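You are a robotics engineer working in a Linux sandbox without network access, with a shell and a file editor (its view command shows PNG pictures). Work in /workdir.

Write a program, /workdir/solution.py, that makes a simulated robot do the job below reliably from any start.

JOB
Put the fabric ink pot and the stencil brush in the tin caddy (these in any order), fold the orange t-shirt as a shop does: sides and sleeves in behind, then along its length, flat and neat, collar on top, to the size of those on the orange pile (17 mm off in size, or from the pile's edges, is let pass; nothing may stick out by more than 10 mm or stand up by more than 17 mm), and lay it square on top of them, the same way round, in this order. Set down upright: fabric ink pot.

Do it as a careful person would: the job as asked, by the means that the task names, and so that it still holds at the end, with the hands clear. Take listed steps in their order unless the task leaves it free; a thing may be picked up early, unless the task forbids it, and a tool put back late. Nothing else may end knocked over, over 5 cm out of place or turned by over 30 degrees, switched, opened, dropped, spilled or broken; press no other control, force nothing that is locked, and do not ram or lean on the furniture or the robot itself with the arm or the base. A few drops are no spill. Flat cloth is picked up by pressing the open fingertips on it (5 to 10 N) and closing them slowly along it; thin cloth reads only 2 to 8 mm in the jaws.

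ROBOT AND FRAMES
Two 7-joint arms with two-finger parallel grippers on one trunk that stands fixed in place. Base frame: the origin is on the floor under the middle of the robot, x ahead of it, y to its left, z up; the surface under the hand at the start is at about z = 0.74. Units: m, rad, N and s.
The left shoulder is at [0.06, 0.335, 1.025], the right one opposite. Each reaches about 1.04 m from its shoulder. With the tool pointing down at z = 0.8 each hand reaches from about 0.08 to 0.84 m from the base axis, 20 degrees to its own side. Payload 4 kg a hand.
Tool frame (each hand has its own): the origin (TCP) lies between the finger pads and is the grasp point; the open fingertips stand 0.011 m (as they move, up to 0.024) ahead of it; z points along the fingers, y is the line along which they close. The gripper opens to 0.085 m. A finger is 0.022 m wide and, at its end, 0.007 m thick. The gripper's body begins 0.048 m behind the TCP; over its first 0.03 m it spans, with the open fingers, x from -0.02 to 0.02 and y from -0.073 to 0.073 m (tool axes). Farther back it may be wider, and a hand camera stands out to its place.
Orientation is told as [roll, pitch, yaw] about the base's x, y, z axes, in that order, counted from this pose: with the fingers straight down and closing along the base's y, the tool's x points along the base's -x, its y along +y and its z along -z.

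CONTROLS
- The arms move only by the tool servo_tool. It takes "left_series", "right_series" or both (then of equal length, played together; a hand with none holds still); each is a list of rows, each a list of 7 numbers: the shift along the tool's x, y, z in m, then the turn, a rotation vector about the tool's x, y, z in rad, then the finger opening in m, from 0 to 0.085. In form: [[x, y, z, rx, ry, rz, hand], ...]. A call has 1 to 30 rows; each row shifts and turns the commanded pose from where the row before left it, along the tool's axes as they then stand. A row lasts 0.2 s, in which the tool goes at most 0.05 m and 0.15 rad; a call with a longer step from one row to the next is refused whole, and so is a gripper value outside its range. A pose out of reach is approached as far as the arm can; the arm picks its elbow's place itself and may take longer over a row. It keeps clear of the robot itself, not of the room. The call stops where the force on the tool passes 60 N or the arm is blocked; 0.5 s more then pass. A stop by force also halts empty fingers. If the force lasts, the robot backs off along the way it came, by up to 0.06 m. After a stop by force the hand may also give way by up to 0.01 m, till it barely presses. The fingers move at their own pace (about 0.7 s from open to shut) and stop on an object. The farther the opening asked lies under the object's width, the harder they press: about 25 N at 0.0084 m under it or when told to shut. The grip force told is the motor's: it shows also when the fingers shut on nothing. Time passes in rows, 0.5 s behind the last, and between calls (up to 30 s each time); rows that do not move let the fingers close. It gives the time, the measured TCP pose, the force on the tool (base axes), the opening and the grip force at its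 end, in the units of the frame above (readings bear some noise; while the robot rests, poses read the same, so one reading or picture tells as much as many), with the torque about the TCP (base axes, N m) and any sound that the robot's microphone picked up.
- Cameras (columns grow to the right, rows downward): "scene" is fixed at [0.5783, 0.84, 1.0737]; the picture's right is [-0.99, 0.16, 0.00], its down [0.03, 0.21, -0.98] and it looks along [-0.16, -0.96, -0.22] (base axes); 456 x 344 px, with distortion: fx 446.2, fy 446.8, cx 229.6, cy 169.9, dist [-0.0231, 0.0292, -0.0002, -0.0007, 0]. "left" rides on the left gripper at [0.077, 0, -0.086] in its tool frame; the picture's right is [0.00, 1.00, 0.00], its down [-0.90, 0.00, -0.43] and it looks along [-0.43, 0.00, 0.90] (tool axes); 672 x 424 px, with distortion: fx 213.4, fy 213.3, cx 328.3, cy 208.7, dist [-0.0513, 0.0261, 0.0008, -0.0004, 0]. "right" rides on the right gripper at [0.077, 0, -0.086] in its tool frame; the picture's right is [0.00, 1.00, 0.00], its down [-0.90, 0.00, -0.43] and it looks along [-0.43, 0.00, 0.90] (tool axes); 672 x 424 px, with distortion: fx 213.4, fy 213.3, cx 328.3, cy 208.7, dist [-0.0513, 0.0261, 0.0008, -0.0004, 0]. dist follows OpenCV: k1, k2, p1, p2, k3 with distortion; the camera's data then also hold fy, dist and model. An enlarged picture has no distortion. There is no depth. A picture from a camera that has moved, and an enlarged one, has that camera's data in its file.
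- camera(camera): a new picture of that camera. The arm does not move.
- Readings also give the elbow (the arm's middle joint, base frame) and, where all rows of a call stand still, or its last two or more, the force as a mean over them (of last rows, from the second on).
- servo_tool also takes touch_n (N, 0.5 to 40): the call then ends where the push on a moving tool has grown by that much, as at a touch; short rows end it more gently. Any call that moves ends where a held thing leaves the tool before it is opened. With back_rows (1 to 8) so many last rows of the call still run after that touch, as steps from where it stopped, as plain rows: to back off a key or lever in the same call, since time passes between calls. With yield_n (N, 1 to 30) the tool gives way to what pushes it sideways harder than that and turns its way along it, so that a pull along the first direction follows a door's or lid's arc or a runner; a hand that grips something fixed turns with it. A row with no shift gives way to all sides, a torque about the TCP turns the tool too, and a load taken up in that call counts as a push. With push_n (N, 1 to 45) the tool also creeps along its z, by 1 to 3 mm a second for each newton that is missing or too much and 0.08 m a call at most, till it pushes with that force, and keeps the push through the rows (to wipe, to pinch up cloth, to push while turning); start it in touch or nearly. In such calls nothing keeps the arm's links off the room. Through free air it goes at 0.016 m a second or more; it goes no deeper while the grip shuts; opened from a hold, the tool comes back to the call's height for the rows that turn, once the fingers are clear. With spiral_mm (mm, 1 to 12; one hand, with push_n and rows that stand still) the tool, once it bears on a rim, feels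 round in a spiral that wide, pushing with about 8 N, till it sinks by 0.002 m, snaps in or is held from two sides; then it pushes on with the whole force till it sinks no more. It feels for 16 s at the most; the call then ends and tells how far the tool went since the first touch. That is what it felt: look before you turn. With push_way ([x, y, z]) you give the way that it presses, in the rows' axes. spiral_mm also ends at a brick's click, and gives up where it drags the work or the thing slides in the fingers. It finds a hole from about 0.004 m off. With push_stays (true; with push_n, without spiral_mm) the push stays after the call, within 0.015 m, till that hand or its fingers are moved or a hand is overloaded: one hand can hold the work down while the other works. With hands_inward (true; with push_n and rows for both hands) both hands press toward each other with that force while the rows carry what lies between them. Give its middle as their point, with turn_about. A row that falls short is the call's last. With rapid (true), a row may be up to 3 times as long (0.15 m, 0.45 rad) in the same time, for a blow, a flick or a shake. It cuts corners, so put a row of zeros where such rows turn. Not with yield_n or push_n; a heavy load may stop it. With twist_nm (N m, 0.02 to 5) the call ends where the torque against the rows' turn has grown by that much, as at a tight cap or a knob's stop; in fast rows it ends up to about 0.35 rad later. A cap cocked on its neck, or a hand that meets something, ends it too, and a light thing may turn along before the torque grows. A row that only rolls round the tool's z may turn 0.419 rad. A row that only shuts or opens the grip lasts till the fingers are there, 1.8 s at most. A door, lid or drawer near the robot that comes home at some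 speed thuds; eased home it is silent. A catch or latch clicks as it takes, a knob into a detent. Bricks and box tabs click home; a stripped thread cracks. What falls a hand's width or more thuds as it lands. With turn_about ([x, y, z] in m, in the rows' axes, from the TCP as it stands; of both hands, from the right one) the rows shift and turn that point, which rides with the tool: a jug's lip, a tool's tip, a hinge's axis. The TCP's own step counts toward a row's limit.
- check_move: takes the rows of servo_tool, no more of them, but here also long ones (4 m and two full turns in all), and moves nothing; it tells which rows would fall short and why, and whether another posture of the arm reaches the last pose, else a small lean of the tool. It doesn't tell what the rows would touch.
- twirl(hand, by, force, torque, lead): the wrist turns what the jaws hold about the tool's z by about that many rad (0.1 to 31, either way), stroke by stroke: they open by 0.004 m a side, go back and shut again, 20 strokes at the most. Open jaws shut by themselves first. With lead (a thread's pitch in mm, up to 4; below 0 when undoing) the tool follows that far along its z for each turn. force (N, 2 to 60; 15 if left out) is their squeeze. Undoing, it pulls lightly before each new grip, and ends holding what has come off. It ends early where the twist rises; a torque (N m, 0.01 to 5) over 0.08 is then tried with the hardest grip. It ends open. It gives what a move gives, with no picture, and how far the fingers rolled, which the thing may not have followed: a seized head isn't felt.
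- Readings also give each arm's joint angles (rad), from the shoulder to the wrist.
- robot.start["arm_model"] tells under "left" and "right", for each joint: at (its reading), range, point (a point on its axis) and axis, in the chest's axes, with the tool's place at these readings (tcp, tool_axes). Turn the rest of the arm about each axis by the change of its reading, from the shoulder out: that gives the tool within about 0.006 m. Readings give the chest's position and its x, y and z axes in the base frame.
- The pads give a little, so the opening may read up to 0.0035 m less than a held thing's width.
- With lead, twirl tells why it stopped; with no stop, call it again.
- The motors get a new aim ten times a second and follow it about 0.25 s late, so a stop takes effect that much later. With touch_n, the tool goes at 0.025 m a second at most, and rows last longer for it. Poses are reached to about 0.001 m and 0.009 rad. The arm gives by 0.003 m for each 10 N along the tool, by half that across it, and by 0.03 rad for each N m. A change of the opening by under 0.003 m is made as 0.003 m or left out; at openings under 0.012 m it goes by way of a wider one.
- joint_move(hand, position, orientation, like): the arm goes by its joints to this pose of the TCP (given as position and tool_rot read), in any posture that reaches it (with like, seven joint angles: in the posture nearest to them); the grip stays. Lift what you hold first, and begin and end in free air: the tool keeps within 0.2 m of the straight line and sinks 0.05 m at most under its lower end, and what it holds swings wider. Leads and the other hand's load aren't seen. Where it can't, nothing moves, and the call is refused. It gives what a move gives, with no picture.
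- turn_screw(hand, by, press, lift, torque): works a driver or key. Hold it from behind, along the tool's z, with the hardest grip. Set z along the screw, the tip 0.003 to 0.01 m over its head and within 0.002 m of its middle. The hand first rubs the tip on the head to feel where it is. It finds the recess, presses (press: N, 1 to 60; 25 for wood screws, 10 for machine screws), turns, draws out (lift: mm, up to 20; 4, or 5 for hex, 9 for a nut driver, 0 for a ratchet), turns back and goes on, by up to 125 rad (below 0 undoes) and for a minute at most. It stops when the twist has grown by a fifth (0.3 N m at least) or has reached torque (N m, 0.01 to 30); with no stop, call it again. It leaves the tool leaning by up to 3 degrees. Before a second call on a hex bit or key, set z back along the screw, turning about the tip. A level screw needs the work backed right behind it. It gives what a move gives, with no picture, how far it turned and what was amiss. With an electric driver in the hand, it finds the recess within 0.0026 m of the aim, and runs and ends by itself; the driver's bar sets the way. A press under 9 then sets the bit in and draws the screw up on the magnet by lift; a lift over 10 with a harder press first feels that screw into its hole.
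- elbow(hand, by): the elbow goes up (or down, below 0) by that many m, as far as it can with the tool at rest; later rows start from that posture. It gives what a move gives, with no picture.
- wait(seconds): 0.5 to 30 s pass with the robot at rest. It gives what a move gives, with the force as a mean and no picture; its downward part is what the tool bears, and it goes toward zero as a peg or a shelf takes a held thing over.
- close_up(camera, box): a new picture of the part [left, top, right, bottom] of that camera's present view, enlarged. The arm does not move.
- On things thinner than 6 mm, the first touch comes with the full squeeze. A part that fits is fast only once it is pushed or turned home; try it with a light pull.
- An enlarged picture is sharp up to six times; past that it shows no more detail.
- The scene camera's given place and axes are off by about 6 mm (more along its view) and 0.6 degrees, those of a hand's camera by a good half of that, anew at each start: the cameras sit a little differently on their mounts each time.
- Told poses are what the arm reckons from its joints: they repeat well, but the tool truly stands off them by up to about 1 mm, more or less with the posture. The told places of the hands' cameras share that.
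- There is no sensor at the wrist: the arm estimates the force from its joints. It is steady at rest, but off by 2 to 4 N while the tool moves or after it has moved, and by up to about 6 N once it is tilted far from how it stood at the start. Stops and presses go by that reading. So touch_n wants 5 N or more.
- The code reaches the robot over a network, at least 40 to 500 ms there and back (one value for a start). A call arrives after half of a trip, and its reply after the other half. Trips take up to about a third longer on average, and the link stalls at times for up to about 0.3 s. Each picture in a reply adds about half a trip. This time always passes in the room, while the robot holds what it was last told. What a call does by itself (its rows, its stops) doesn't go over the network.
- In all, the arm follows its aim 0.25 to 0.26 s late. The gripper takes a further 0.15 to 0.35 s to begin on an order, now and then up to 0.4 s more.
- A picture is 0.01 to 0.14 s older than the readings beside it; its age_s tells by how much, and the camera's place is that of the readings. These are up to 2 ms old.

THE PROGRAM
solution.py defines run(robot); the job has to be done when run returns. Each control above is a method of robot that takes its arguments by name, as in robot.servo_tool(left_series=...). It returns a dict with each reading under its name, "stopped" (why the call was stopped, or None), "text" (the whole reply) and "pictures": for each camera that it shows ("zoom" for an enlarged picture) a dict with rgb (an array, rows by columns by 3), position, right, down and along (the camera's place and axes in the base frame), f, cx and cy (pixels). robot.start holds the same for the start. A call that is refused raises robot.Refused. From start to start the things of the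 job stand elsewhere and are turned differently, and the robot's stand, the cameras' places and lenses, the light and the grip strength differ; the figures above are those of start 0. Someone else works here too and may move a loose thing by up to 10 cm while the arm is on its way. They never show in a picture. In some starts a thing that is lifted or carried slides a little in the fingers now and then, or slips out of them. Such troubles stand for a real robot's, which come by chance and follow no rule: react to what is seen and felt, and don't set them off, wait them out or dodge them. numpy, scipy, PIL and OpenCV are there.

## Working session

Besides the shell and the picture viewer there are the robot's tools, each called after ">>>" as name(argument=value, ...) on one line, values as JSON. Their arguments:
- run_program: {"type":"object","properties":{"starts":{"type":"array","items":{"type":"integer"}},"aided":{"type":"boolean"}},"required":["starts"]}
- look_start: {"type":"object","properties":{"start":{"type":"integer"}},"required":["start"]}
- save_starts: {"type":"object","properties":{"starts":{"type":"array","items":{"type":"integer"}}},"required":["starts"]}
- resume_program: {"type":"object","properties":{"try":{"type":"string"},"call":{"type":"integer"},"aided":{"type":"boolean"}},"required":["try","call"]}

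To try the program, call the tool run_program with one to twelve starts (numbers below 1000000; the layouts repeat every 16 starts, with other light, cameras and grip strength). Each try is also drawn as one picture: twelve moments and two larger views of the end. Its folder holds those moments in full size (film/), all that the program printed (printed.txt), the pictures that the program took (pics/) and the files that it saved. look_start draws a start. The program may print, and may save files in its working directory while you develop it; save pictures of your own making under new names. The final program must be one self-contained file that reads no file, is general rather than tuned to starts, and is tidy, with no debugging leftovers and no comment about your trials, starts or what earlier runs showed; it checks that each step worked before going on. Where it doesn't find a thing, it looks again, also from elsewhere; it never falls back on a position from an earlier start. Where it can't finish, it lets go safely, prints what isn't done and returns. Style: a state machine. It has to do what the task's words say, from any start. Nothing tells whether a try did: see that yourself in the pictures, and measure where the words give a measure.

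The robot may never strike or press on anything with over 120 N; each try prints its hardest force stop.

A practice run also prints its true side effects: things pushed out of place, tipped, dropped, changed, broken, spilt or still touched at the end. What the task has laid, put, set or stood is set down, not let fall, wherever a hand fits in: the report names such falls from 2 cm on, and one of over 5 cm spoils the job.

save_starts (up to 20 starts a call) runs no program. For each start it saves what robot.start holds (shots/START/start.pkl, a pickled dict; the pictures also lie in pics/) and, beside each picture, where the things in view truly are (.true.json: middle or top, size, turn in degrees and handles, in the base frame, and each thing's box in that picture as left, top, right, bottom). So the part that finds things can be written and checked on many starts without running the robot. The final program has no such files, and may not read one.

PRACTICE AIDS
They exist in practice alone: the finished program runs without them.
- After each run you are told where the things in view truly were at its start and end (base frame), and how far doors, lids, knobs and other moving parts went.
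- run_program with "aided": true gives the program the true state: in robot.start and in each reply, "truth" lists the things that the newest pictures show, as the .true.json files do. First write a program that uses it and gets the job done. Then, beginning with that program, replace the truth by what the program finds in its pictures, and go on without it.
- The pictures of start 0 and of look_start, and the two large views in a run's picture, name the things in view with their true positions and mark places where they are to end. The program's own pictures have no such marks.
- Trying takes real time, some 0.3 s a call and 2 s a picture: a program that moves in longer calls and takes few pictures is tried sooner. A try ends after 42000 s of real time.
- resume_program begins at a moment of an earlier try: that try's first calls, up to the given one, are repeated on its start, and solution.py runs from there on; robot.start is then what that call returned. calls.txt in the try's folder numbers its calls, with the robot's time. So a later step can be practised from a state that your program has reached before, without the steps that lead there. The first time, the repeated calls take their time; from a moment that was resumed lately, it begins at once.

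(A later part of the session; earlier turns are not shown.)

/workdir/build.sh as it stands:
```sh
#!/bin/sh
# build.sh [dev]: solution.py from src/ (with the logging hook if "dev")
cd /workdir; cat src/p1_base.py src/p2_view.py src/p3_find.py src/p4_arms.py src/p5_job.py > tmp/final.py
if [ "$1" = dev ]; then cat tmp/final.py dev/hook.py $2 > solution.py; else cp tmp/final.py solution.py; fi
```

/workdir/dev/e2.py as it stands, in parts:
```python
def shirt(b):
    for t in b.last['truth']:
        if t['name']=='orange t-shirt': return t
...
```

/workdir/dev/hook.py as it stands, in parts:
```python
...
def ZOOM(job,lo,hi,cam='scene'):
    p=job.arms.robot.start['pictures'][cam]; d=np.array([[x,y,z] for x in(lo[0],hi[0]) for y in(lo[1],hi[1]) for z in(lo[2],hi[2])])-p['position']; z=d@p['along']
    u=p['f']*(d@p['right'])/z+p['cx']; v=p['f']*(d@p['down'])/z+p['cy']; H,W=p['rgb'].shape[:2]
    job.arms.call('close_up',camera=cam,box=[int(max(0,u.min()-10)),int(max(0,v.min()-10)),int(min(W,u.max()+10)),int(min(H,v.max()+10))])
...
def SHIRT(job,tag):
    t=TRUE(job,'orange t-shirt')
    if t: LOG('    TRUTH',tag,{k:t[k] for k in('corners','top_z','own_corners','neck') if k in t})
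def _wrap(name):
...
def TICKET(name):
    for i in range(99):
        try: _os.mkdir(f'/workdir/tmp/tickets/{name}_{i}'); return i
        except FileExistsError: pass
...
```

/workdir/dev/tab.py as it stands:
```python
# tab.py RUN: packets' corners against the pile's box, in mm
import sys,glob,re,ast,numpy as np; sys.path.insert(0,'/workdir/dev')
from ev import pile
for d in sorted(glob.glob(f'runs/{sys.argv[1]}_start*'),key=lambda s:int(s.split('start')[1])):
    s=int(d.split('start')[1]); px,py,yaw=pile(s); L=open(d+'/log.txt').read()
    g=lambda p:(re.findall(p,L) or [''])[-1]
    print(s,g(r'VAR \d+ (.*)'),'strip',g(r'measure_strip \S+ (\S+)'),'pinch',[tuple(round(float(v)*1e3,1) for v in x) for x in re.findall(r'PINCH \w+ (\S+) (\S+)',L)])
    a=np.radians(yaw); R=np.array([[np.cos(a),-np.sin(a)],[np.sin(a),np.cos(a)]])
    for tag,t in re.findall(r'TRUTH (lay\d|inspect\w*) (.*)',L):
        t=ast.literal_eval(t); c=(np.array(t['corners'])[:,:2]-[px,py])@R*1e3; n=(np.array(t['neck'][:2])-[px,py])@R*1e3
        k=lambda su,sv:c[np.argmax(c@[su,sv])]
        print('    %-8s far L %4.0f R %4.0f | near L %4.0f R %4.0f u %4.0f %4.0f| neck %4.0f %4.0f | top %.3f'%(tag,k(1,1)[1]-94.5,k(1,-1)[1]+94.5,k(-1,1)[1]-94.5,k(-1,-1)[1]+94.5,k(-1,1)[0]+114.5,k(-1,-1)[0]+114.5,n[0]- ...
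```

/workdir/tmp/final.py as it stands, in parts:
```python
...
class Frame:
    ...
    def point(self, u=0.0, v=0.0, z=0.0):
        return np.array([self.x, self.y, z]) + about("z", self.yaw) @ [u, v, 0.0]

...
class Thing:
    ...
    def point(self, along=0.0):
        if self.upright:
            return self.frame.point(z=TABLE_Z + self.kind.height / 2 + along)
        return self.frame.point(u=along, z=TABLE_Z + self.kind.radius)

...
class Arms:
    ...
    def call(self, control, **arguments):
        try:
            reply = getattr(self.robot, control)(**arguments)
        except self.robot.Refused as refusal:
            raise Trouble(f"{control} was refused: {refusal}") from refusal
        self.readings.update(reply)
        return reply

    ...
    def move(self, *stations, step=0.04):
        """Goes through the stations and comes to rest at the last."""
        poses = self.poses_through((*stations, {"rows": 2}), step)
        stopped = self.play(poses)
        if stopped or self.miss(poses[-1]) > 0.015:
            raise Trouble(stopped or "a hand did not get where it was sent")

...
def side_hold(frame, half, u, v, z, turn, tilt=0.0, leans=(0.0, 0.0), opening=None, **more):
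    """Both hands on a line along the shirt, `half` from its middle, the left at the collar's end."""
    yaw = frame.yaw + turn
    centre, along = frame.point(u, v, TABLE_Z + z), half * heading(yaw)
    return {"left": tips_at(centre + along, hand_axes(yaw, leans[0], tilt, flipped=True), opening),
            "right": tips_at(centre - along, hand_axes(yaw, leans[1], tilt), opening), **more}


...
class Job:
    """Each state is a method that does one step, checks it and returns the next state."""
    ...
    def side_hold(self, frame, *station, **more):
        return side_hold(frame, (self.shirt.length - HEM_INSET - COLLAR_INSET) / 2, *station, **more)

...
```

View /workdir/tmp/m.png

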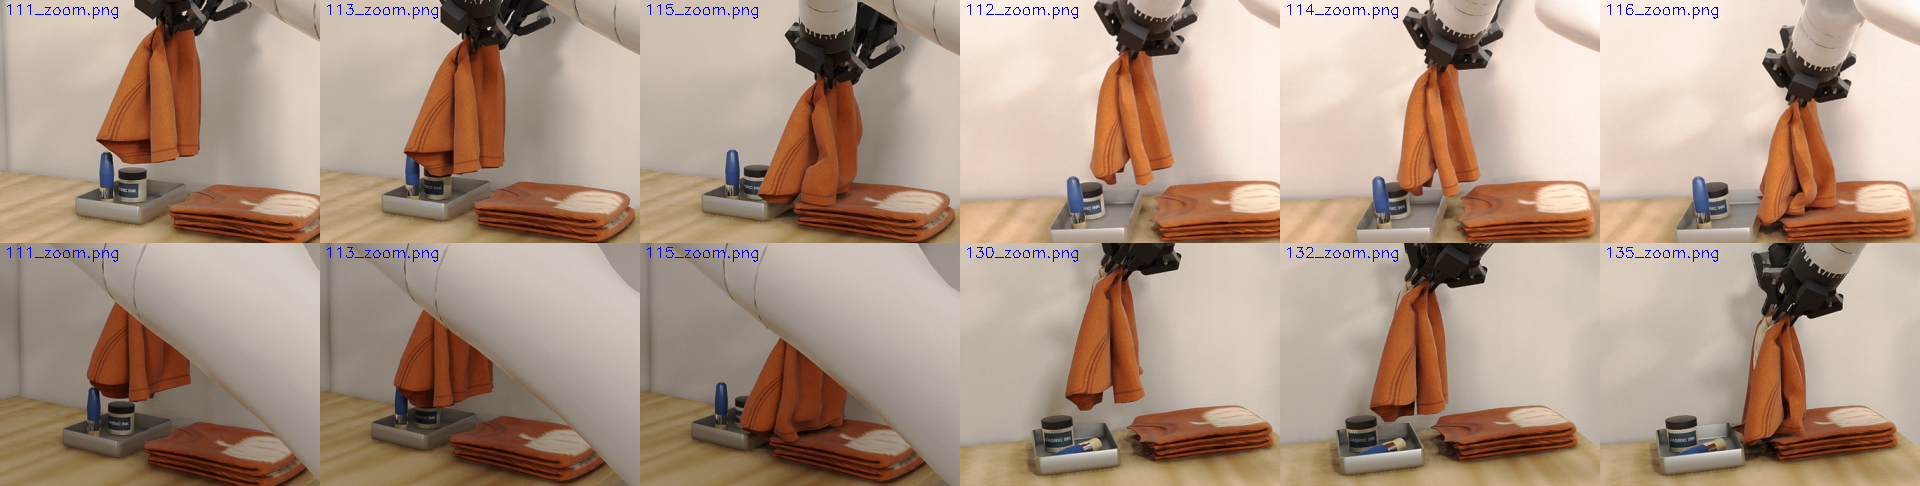

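```bash
cd /workdir; grep STATE runs/016_start16/log.txt | tr '\n' ';' | sed 's/STATE //g'; echo; grep STATE runs/015_start0/log.txt | tr '\n' ';' | sed 's/STATE //g'; echo; cat dev/e11.py | tail -90; which gcc g++ cc clang; python3 -c "import numba" 2>&1
```

```text
survey call=0 real=0;locate call=15 real=29;approach call=19 real=34;take call=25 real=42;carry_to_caddy call=28 real=46;set_down call=31 real=53;check_caddy call=34 real=58;next_thing call=36 real=59;locate call=36 real=59;approach call=40 real=64;take call=46 real=69;carry_to_caddy call=49 real=73;set_down call=52 real=81;check_caddy call=55 real=86;next_thing call=57 real=88;pinch_first_side call=57 real=88;fold_first_side call=65 real=210;pinch_second_side call=68 real=374;fold_second_side call=73 real=499;pinch_middle call=75 real=602;hang_over_pile call=83 real=779;lay_on_pile call=84 real=872;release call=103 real=1251;inspect call=106 real=1309;
survey call=0 real=0;locate call=15 real=33;approach call=19 real=38;take call=25 real=50;carry_to_caddy call=28 real=56;set_down call=31 real=64;check_caddy call=34 real=71;next_thing call=36 real=73;locate call=36 real=73;approach call=40 real=79;take call=46 real=86;carry_to_caddy call=49 real=91;set_down call=52 real=101;check_caddy call=55 real=107;next_thing call=57 real=109;pinch_first_side call=57 real=109;fold_first_side call=65 real=236;pinch_second_side call=68 real=379;fold_second_side call=73 real=479;pinch_middle call=75 real=575;hang_over_pile call=83 real=784;lay_on_pile call=84 real=890;release call=86 real=965;inspect call=89 real=1028;
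def ori(turn=0,tilt=0,lean=0,yaw=180): return rz(turn)@rx(tilt)@ry(-lean)@down(yaw)
def at(p,R,g=None): return (tcp(p,R),R,g)
def sh(b): return thing(b,'orange t-shirt')[0]
def look(b,B=(0.38,0.8,-0.25,0.3,0.74,0.8),cams=('left','right')):
    for c in cams: b.pic(c)
    b.pic('scene'); b.zoom('scene',box(*B)); b.truth()
def lz(lean): return 0.011*np.sin(np.radians(abs(lean)))
def pair(far,near,L,fl,nl,fy=180):
    def both(x,y,z,turn=0,tilt=0,g=None,fl=fl,nl=nl,L=L,**k):
        c=np.array([x,y,z]); u=rz(turn)[:,0]
        return {far:at(c+u*L+[0,0,lz(fl)],ori(turn,tilt,fl,fy),g),near:at(c-u*L+[0,0,lz(nl)],ori(turn,tilt,nl),g),**k}
    return both
def grip(g,n=1): return {'left':(None,None,g),'right':(None,None,g),'n':n}
def widths(b,tag): print(tag,b.last['left_grip_width'],b.last['right_grip_width'])

def topview(b,y,x=0.53):
    L=ori(90,0,0,0); R=ori(90,0,0)
    return {'left':(np.array([x,y+0.06,1.10])-L@[0.077,0,-0.086],L,0.085),'right':(np.array([x,y-0.06,1.10])-R@[0.077,0,-0.086],R,0.085)}
def s1(b,yc,wh,ws,op=0.04):
    yf=-0.005+(wh+ws)/2; t0=np.degrees((ws-wh)/0.38); P=pair('left','right',0.19,25,10,0)
    w=P(0.63,yf,0.85,t0,g=op)
    b.jump('left',*w['left'][:2],30); b.jump('right',*w['right'][:2],-5)
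    must(b,P(0.63,yf,0.85,t0,g=op),P(0.63,yf,0.747,t0,g=op,v=0.03),tag='approach')
    pinch(b,op); widths(b,'p1')
    must(b,P(0.62,0.03,0.88,12),P(0.61,0.015,0.94,28,-6,fl=22),P(0.60,0.0,1.0,45,-12,fl=20),P(0.60,yc/4,1.05,60,-21,fl=18,nl=8),P(0.60,yc/2,1.10,75,-30,fl=15,nl=5),P(0.68,yc,1.115,90,-40,fl=10,nl=0),P(0.79,yc,1.10,90,-40,fl=10,nl=0),v=0.03,tag='lift')
    k=dict(fl=10,nl=0); T=90+t0
    must(b,P(0.77,yc,1.085,T,-40,**k),P(0.48,yc,0.795,T,-18,**k),P(0.44,yc,0.757,T,-10,**k),v=0.028,tag='lay')
    b.go(grip(0.022),P(0.43,yc,0.81,T,-10,v=0.02,**k),P(0.53,yc,1.02,90,0,0.085,fl=0,nl=0,L=0.15),tag='release')
    look(b,(0.38,0.8,yc-0.25,yc+0.25,0.74,0.8))
def s2(b,yc,xh,xs,op=0.04):
    P=pair('left','right',0.19,0,0,0); xf=(xh+xs)/2; T=90-np.degrees((xs-xh)/0.38)
    must(b,P(xf,yc,0.83,T,g=op),P(xf,yc,0.747,T,g=op,v=0.03),tag='approach')
    pinch(b,op); widths(b,'p2')
    must(b,P(xf-0.05,yc,0.85,T),P(xf-0.13,yc,0.90,T),P(xf-0.18,yc,0.905,T),P(xf-0.165,yc,0.89,T),P(xf-0.04,yc,0.785,T,10),P(xf-0.005,yc,0.757,T,12),v=0.023,tag='lay')
    b.go(grip(0.022),P(xf+0.005,yc,0.81,T,12,v=0.02),P(0.53,yc,1.02,90,0,0.085,L=0.15),tag='release')
    look(b,(0.38,0.7,yc-0.25,yc+0.25,0.74,0.8))
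PILE=(0.38,0.7,-0.5,-0.22,0.74,0.85)
def mid(b,xc,ym,d,sq,op,l0,r0,dz,f=8):
    def P(x,y,z,turn=0,tilt=0,g=None,a=0,l=l0,r=r0,**k):
        c=np.array([x,y,z]); u=rz(turn)[:,0]
        return {'right':at(c+u*(d+0.004-a*sq)+[0,0,lz(r)],ori(turn,tilt,r),g),'left':at(c-u*(d-a*sq-0.011*np.cos(np.radians(l0)))+[0,0,lz(l)+a*dz],ori(turn,tilt,l),g),**k}
    w=P(xc,ym,0.85,g=op); b.spin(left=90,right=-90)
    b.jump('left',w['left'][0]+[0,0.14,0.03],w['left'][1],25); b.jump('right',w['right'][0]+[0,-0.14,0.03],w['right'][1],-15)
    must(b,P(xc,ym,0.85,g=op),P(xc,ym,0.751,g=op,v=0.03),tag='approach')
    pinch(b,op,f=f); widths(b,'p3')
    l1=48; r1=max(0,(d-sq-0.028)*500); H=dict(a=1,l=l1,r=r1); m=lambda a:dict(a=a,l=l0+(l1-l0)*min(1,a*1.5),r=r0+(r1-r0)*a)
    must(b,P(xc,ym,0.86,-5,**m(0.2)),P(xc,ym,0.92,-20,2,**m(0.6)),P(xc,ym-0.01,0.975,-36,5,**H),P(xc+0.012,-0.06,1.01,-55,10,**H),P(xc+0.03,-0.11,1.03,-74,15,**H),P(xc+0.08,-0.22,1.035,-90,19,**H),P(0.68,-0.357,1.03,-90,24,**H),v=0.04,tag='lift'); widths(b,'hang')
    look(b,(0.55,0.78,-0.46,-0.26,0.76,1.04))
    E=dict(l=43,r=12)
    must(b,P(0.675,-0.36,1.0,-90,24,**H),P(0.61,-0.36,0.945,-90,19,a=0.8,l=46,r=r1+2),P(0.472,-0.36,0.825,-90,17,a=0.1,**E),P(0.447,-0.36,0.802,-90,15,**E),v=0.028,tag='lay')
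    b.go(grip(0.03),P(0.424,-0.36,0.855,-90,15,v=0.02,**E),tag='release')
    b.pic('scene'); t=sh(b) if 'truth' in b.last else None
    if t: print(t['corners'],t['top_z'])
    Q=lambda z:P(0.455,-0.36,z,-90,10,a=-0.012/sq,l=48,r=21,g=0.02)
    must(b,Q(0.855),{**Q(0.805),'v':0.02},tag='pat'); b.go(grip(0.02,2),push_n=10,tag='press'); b.go(Q(0.86),tag='up')
    R=ori(-90,0,8)
    b.go({'left':at([0.5,0.12,0.95],ori(-90,0,25),0.085),'right':(np.array([0.536,-0.36,1.08])-R@[0.077,0,-0.086],R,0.085)},tag='away')
    look(b,PILE,('right',))
    if 'truth' in b.last: t=sh(b); print(t['corners'],t['top_z'])
def seq(b,var,fake=False):
    yc=-0.03; wh,ws=0.097,0.094
    s1(b,yc,wh,ws)
    if fake: xh=xs=0.525; yh=yc-0.215
    else: t=sh(b); c=np.array(t['own_corners']); xh=c[:2,0].max()-0.1665; xs=t['neck'][0]; yh=c[:2,1].mean(); print('half',round(xh,3),xs,c[:2,0].min())
    s2(b,yh+0.215,xh+wh+0.003,xs+ws+0.003); xm=xs
    if not fake: t=sh(b); c=np.array(t['own_corners']); xm=np.mean(np.array(t['corners'])[:,0]); yh=c[:2,1].mean(); print('strip',np.array(t['corners'])[:,0],c[:2,0],t['neck'][0])
    mid(b,xm,yh+0.20,*var)
ID={0:(0.4375,0.1415),1:(0.5208,0.1579),2:(0.4539,0.0742),4:(0.4544,0.0711),6:(0.5267,0.1335),11:(0.5288,0.1247),16:(0.5188,0.1611),17:(0.5328,0.1068),18:(0.4432,0.1229),20:(0.5332,0.1056),22:(0.5271,0.132),27:(0.5362,0.0885),32:(0.4515,0.0865),33:(0.5204,0.1566),34:(0.5263,0.1345),36:(0.4483,0.1043)}
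def ident(robot): return min(ID,key=lambda k:np.linalg.norm(np.array(ID[k])-robot.start['left_position'][:2]))
V={0:(0.056,0.016,0.06,40,12,0),1:(0.056,0.016,0.06,40,12,0.005),2:(0.056,0.022,0.06,40,12,0),4:(0.056,0.022,0.06,40,12,0.005),
6:(0.056,0.016,0.06,32,2,0),11:(0.056,0.022,0.06,32,2,0.005),16:(0.062,0.028,0.06,37,12,0),17:(0.062,0.028,0.06,37,12,0.005),
18:(0.056,0.022,0.052,40,12,0.003),20:(0.05,0.016,0.056,36,2,0.003)}
def run(robot):
    b=Bot(robot); s=ident(robot); print(s,V[s])
    try: clear(b); seq(b,V[s])
    except RuntimeError as e: print(e)
Traceback (most recent call last):
  File "<string>", line 1, in <module>
    import numba
ModuleNotFoundError: No module named 'numba'which: no gcc in (/usr/local/sbin:/usr/local/bin:/usr/sbin:/usr/bin:/sbin:/bin)
which: no g++ in (/usr/local/sbin:/usr/local/bin:/usr/sbin:/usr/bin:/sbin:/bin)
which: no cc in (/usr/local/sbin:/usr/local/bin:/usr/sbin:/usr/bin:/sbin:/bin)
which: no clang in (/usr/local/sbin:/usr/local/bin:/usr/sbin:/usr/bin:/sbin:/bin)
```

```bash
cd /workdir; cat dev/util.py; python3 - <<'E'
import json,glob
for s in range(16):
    f=glob.glob(f'shots/{s}/pics/*scene.true.json') or glob.glob(f'shots/{s}/**/*scene*.true.json',recursive=True)
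    T=json.load(open(f[0])); T=T if isinstance(T,list) else T.get('things',T)
    print(s,[(t['name'][:8],[round(v,3) for v in t.get('centre',t.get('middle',[0,0,0]))]) for t in T if 'pot' in t['name'] or 'brush' in t['name']])
E
```

```text
import numpy as np, cv2, json, pickle
def project(pic, P):
    P=np.asarray(P,float); d=P-np.asarray(pic['position'])
    z=d@np.asarray(pic['along']); z=np.where(z>1e-3,z,np.nan)
    x=d@np.asarray(pic['right'])/z; y=d@np.asarray(pic['down'])/z
    k1,k2,p1,p2,k3=pic.get('dist',[0]*5) if pic.get('dist') is not None else [0]*5
    r2=x*x+y*y; g=1+r2*(k1+r2*(k2+r2*k3))
    xd=x*g+2*p1*x*y+p2*(r2+2*x*x); yd=y*g+p1*(r2+2*y*y)+2*p2*x*y
    return np.stack([pic['f']*xd+pic['cx'],pic.get('fy',pic['f'])*yd+pic['cy']],-1)
def ortho(pic,z,x0=0.3,x1=1.0,y0=-0.6,y1=0.5,res=0.001):
    xs=np.arange(x1,x0,-res); ys=np.arange(y1,y0,-res)
    X,Y=np.meshgrid(xs,ys,indexing='ij')
    uv=np.nan_to_num(project(pic,np.stack([X,Y,np.full_like(X,z)],-1)),nan=-10).astype(np.float32)
    return cv2.remap(pic['rgb'],uv[...,0],uv[...,1],cv2.INTER_CUBIC)
def grid(img,x1=1.0,y1=0.5,res=0.001,step=0.05):
    img=img.copy(); h,w=img.shape[:2]
    ov=img.copy()
    for x in np.arange(np.floor(x1/step)*step,x1-h*res,-step):
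        r=int(round((x1-x)/res)); cv2.line(ov,(0,r),(w,r),(0,255,255),1); cv2.putText(img,f'{x:.2f}',(0,r-2),0,0.4,(0,0,255),1);cv2.putText(ov,f'{x:.2f}',(0,r-2),0,0.4,(0,0,255),1)
    for y in np.arange(np.floor(y1/step)*step,y1-w*res,-step):
        c=int(round((y1-y)/res)); cv2.line(ov,(c,0),(c,h),(0,255,255),1); cv2.putText(img,f'{y:.2f}',(c+2,12),0,0.35,(0,0,255),1);cv2.putText(ov,f'{y:.2f}',(c+2,12),0,0.35,(0,0,255),1)
    return cv2.addWeighted(img,0.7,ov,0.3,0)
def loadpic(png):
    p=json.load(open(png[:-4]+'.json'))
    p={k:(np.array(v) if isinstance(v,list) else v) for k,v in p.items()}
    p['rgb']=cv2.imread(png)[:,:,::-1].copy(); return p
def save(name,rgb): cv2.imwrite(name,np.ascontiguousarray(rgb[:,:,::-1]))
def start(s): return pickle.load(open(f'/workdir/shots/{s}/start.pkl','rb'))
0 [('fabric i', [0.51, -0.214, 0.766]), ('stencil ', [0.545, 0.254, 0.787])]
1 [('fabric i', [0.573, -0.209, 0.766]), ('stencil ', [0.595, 0.273, 0.787])]
2 [('fabric i', [0.564, -0.206, 0.766]), ('stencil ', [0.5, 0.181, 0.787])]
3 [('fabric i', [0.559, -0.208, 0.766]), ('stencil ', [0.562, 0.296, 0.752])]
4 [('fabric i', [0.505, -0.214, 0.766]), ('stencil ', [0.465, 0.197, 0.787])]
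5 [('fabric i', [0.499, -0.257, 0.766]), ('stencil ', [0.542, 0.18, 0.787])]
6 [('fabric i', [0.48, -0.205, 0.766]), ('stencil ', [0.587, 0.258, 0.787])]
7 [('fabric i', [0.479, -0.207, 0.766]), ('stencil ', [0.573, 0.186, 0.787])]
8 [('fabric i', [0.526, -0.217, 0.766]), ('stencil ', [0.608, 0.306, 0.752])]
9 [('fabric i', [0.559, -0.206, 0.766]), ('stencil ', [0.61, 0.287, 0.752])]
10 [('fabric i', [0.493, -0.269, 0.766]), ('stencil ', [0.478, 0.168, 0.787])]
11 [('fabric i', [0.54, -0.206, 0.766]), ('stencil ', [0.565, 0.238, 0.787])]
12 [('fabric i', [0.56, -0.204, 0.766]), ('stencil ', [0.536, 0.324, 0.752])]
13 [('fabric i', [0.578, -0.208, 0.766]), ('stencil ', [0.535, 0.266, 0.752])]
14 [('fabric i', [0.481, -0.212, 0.766]), ('stencil ', [0.523, 0.214, 0.752])]
15 [('fabric i', [0.513, -0.206, 0.766]), ('stencil ', [0.615, 0.241, 0.752])]
```

```bash
cd /workdir; python3 - <<'E'
import json,glob
f=glob.glob(f'shots/0/**/*scene*.true.json',recursive=True)
T=json.load(open(f[0])); T=T if isinstance(T,list) else T.get('things',T)
for t in T:
    if 'shirt' in t['name']: print(t)
E
grep -h "= measure_shirt" runs/016*/log.txt | head -4; cat runs/016_start16/printed.txt | head -30
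python3 - <<'E'
import glob,re,ast,numpy as np
for d in sorted(glob.glob('/workdir/runs/01[56]_start*')):
    L=open(d+'/log.txt').read(); o=d.split('/')[-1]
    for tag,t in re.findall(r'TRUTH (pinch\w+) (.*)',L):
        t=ast.literal_eval(t); c=np.array(t['own_corners'])*1e3; k=np.array(t['corners'])*1e3; n=np.array(t['neck'])*1e3
        o+=f" | hem {c[0,0]-n[0]:4.0f} {c[1,0]-n[0]:4.0f} R {c[2,0]-n[0]:4.0f},{c[2,1]-n[1]:4.0f} L {c[3,0]-n[0]:4.0f},{c[3,1]-n[1]:4.0f} top {t['top_z']}"
    print(o)
E
```

```text
{'name': 'orange t-shirt', 'centre': [0.646, -0.005, 0.742], 'corners': [[0.761, -0.258, 0.743], [0.761, 0.247, 0.743], [0.415, 0.161, 0.742], [0.415, -0.172, 0.742]], 'top_z': 0.748, 'own_corners': [[0.415, 0.161, 0.742], [0.415, -0.172, 0.742], [0.761, -0.258, 0.743], [0.761, 0.247, 0.743]], 'lies_open': 1.0, 'neck': [0.849, -0.005, 0.742], 'box': [1, 206, 261, 319]}
{'name': 'folded orange t-shirt', 'centre': [0.536, -0.36, 0.771], 'size': [0.189, 0.229, 0.021], 'yaw': -89.0, 'tilt': 0, 'foot_top_z': [0.761, 0.782], 'box': [135, 172, 218, 195]}
{'name': 'folded orange t-shirt', 'centre': [0.535, -0.368, 0.75], 'size': [0.189, 0.229, 0.021], 'yaw': -91.0, 'tilt': 0, 'foot_top_z': [0.738, 0.762], 'box': [137, 189, 219, 202]}
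    = measure_shirt (0.6393,-0.0059,0.1) 0.4427x0.3268 top 0.745
    = measure_shirt (0.6413,-0.0055,0.2) 0.4427x0.3262 top 0.745
    = measure_shirt (0.6393,-0.0061,0.1) 0.4421x0.3250 top 0.745
    = measure_shirt (0.6384,-0.0056,0.1) 0.4397x0.3247 top 0.745
inspect: the t-shirt stands out over the pile
Not done: lay it square on the pile.
015_start0 | hem  -56  124 R  219, -80 L   -4, -97 top 0.762 | hem  -52   46 R  -40, -78 L    7, -95 top 0.767
015_start1 | hem  -59  120 R  216, -79 L    8, -96 top 0.763 | hem  -58   42 R  -41, -83 L   18, -96 top 0.77
015_start10 | hem  -66  126 R  221, -77 L   -5, -99 top 0.762 | hem  -48   72 R  -11, -78 L   16, -94 top 0.782
015_start13 | hem  -67  134 R  221, -73 L   29, -86 top 0.765 | hem  -40   48 R  -37, -72 L   44, -82 top 0.77
015_start3 | hem  -69  132 R  219, -72 L   28, -92 top 0.763 | hem  -59   32 R  -43, -78 L   38, -92 top 0.765
015_start5 | hem  -61  122 R  221, -75 L   12, -93 top 0.763 | hem  -52   56 R  -20, -78 L   33, -91 top 0.773
015_start8 | hem  -67  130 R  218, -73 L   -3,-102 top 0.763 | hem  -47   51 R  -31, -81 L   31, -98 top 0.778
015_start9 | hem  -53  133 R  221, -74 L   27, -90 top 0.763 | hem  -51   57 R  -24, -83 L   47, -87 top 0.774
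016_start11 | hem  -49  122 R  223, -76 L    1,-101 top 0.763 | hem  -48   36 R  -45, -78 L   16, -99 top 0.768
016_start12 | hem  -44  130 R  221, -77 L   44, -98 top 0.761 | hem  -27   63 R  -39, -83 L   70, -94 top 0.772
016_start14 | hem  -45  131 R  219, -75 L   27,-100 top 0.763 | hem  -57   54 R  -54, -90 L   59, -94 top 0.78
016_start15 | hem  -54  138 R  218, -72 L   32,-108 top 0.764
016_start16 | hem  -67  122 R  218, -81 L   20, -81 top 0.764 | hem  -64   33 R  -54, -85 L   45, -78 top 0.773
016_start17 | hem  -39  123 R  222, -76 L   30,-106 top 0.76 | hem  -36   26 R  -43, -84 L   60, -99 top 0.781
016_start2 | hem  -50  123 R  223, -77 L    1,-108 top 0.762 | hem  -42   44 R  -47, -75 L   15,-104 top 0.774
016_start21 | hem  -44  131 R  219, -74 L   38, -98 top 0.761 | hem  -36   34 R  -42, -85 L   66,-101 top 0.773
016_start26 | hem  -37  141 R  222, -73 L   48, -89 top 0.762 | hem  -37   25 R  -33, -78 L   83, -93 top 0.777
016_start4 | hem  -34  129 R  218, -75 L   30, -86 top 0.763
016_start6 | hem  -53  130 R  218, -78 L   15,-108 top 0.763 | hem  -31   41 R  -47, -96 L   48,-104 top 0.776
016_start7 | hem  -53  125 R  220, -76 L   36, -92 top 0.761 | hem  -28   48 R  -30, -67 L   73, -94 top 0.77
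```

```bash
cd /workdir; python3 dev/tab.py 015; python3 dev/ev.py 015 0
```

```text
0  strip 0.4357x0.1845 pinch [(4.3, 4.7), (4.7, 4.3), (6.8, 8.3)]
    inspect  far L  -28 R   -2 | near L   -6 R    0 u   10    1| neck  -13  -12 | top 0.831
1  strip 0.4355x0.1832 pinch [(5.1, 3.7), (4.8, 4.1), (6.5, 8.2)]
    inspect  far L   -2 R   -8 | near L    3 R   -3 u    6    3| neck  -10   -5 | top 0.818
3  strip 0.4409x0.1931 pinch [(4.5, 4.0), (4.0, 4.5), (7.2, 8.0)]
    inspect  far L    7 R   -6 | near L   -1 R   -3 u    9    8| neck   -0    6 | top 0.816
5  strip 0.4387x0.1876 pinch [(4.0, 3.6), (3.2, 3.6), (7.2, 6.4)]
8  strip 0.4385x0.1884 pinch [(4.8, 3.7), (4.4, 4.4), (8.5, 6.1)]
    inspect  far L   16 R    6 | near L  -18 R   -1 u  -10    1| neck  -28   18 | top 0.821
9  strip 0.4362x0.1931 pinch [(4.5, 4.5), (3.8, 3.8), (7.0, 7.0)]
    inspect  far L    3 R   -6 | near L   -3 R  -10 u    3   -3| neck  -14   -2 | top 0.823
10  strip 0.4379x0.2077 pinch [(4.0, 5.2), (4.9, 4.3), (7.9, 5.2)]
13  strip 0.4364x0.1906 pinch [(4.3, 5.5), (4.3, 4.7), (5.9, 5.9)]
    inspect  far L   12 R  -10 | near L   -4 R    0 u    5    1| neck  -10    1 | top 0.816
```

View /workdir/tmp/m.png

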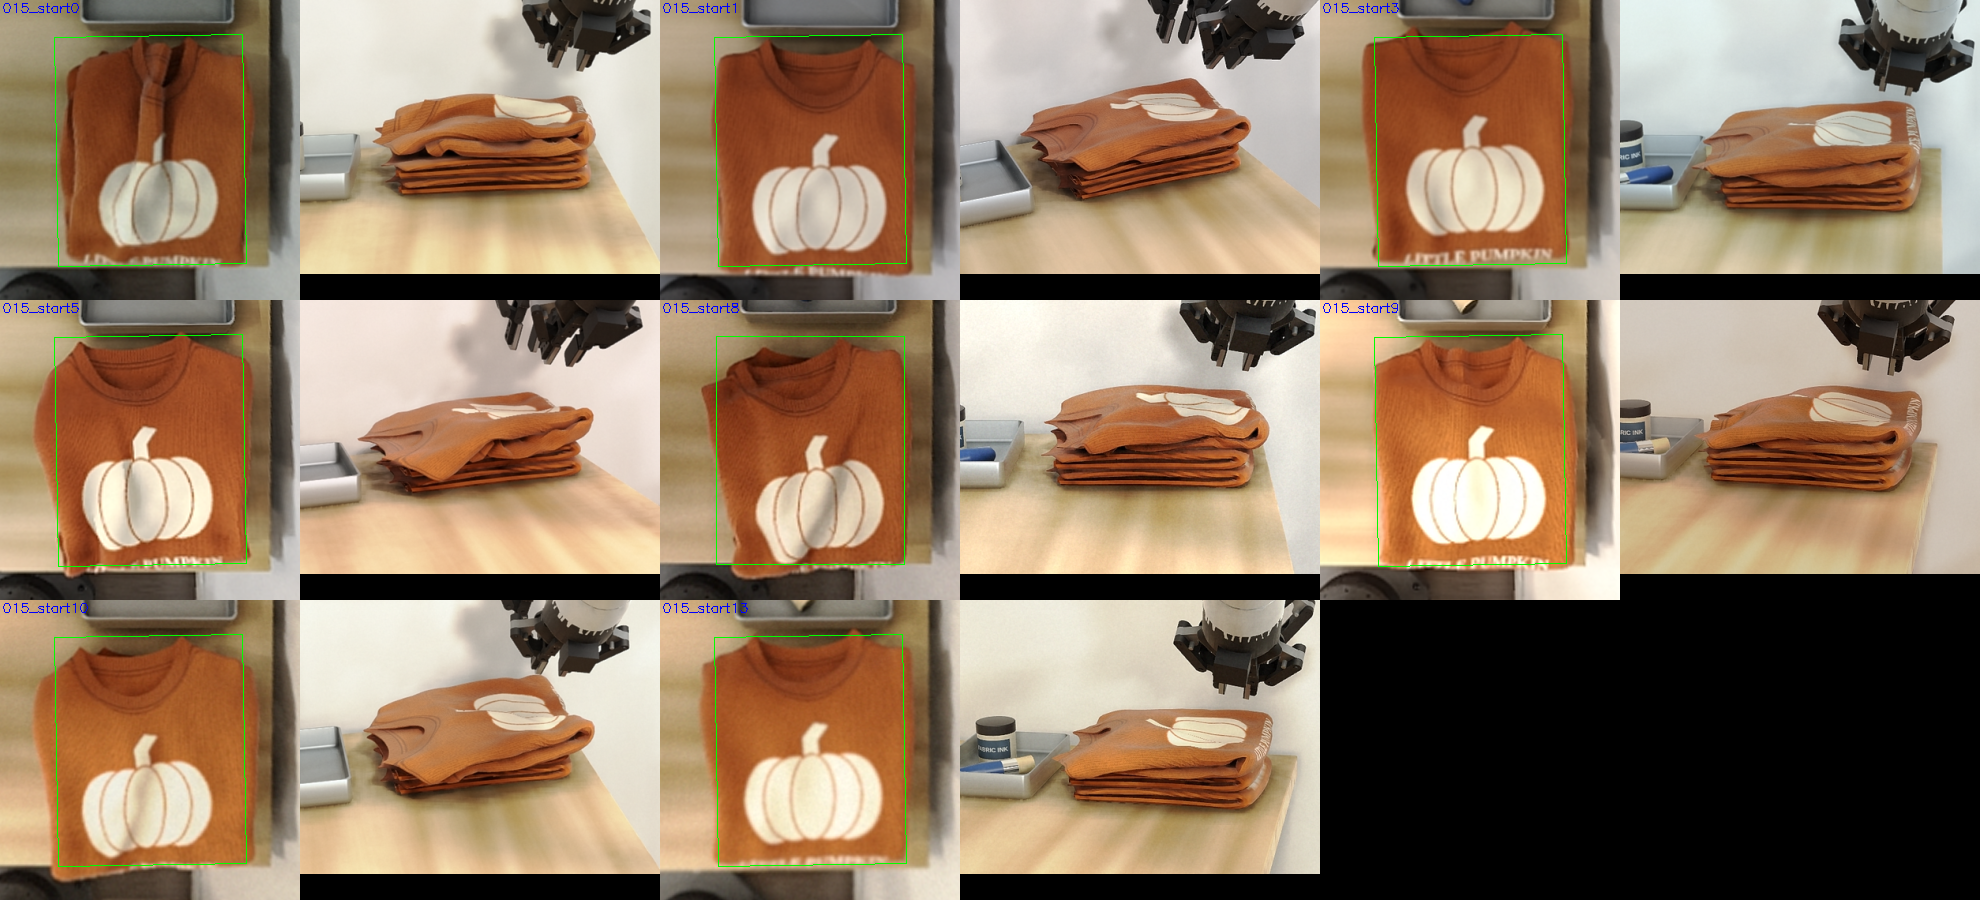

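```bash
cd /workdir
cat > dev/x3.py <<'E'
PATHS={'P0':[(0.375,0.36,-40),(0.355,0.345,-40),(0.20,0.19,-28),(0.15,0.14,-24),(0.11,0.10,-21),(0.065,0.055,-18),(0.025,0.017,-10)],
 'P1':[(0.42,0.35,-42),(0.40,0.335,-42),(0.25,0.18,-35),(0.18,0.135,-30),(0.11,0.11,-25),(0.05,0.06,-18),(0.02,0.017,-10)],
 'P2':[(0.375,0.36,-45),(0.355,0.345,-45),(0.20,0.19,-45),(0.15,0.14,-45),(0.11,0.10,-42),(0.065,0.055,-30),(0.025,0.017,-10)],
 'P3':[(0.42,0.35,-42),(0.40,0.335,-42),(0.26,0.16,-42),(0.19,0.10,-42),(0.11,0.08,-35),(0.05,0.05,-25),(0.02,0.017,-10)]}
def _f1(s):
    hem=s.shirt.foot; c=hem.point(z=0.74)
    def hold(u,v,z,turn=90,tilt=-10,leans=(10,0),**m): return s.side_hold(hem,u,v,z,turn,tilt,leans,**m)
    rising=[hold(*st,np.add(l,s.more_lean)) for *st,l in((0.205,0.035,0.14,12,0,(25,10)),(0.195,0.02,0.2,28,-6,(22,10)),(0.185,0.005,0.26,45,-12,(20,10)),(0.185,0.0,0.31,60,-21,(18,8)),(0.185,-0.005,0.36,75,-30,(15,5)))]
    i=TICKET('x3'); names=list(PATHS); names=names[i%4:]+names[:i%4]
    for k,n in enumerate(names):
        W=[hold(u,-0.01,z,tilt=t) for u,z,t in PATHS[n]]
        if k==0: s.arms.move(*rising,hold(0.265,-0.01,0.375,tilt=-40),W[0],step=0.03)
        else: s.arms.move(hold(0.12,-0.01,0.2,tilt=-25),hold(0.265,-0.01,0.375,tilt=-40),W[0],step=0.04)
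        if k==0:
            for w in (W[1:3],W[3:4],W[4:5],W[5:6]):
                s.arms.move(*w,step=0.028); ZOOM(s,c+[0,0.1,0],c+[0.36,0.22,0.2])
            s.arms.move(W[6],step=0.028)
        else: s.arms.move(*W[1:],step=0.028)
        s.arms.call('camera',camera='scene'); SHIRT(s,n)
    return None
_f1.__name__='fold_first_side'; Job.fold_first_side=_f1; _wrap('fold_first_side')
NARROWER=(-0.008,-0.008)
E
./build.sh dev dev/x3.py; python3 -c "import solution"
```

```text
(no output)
```

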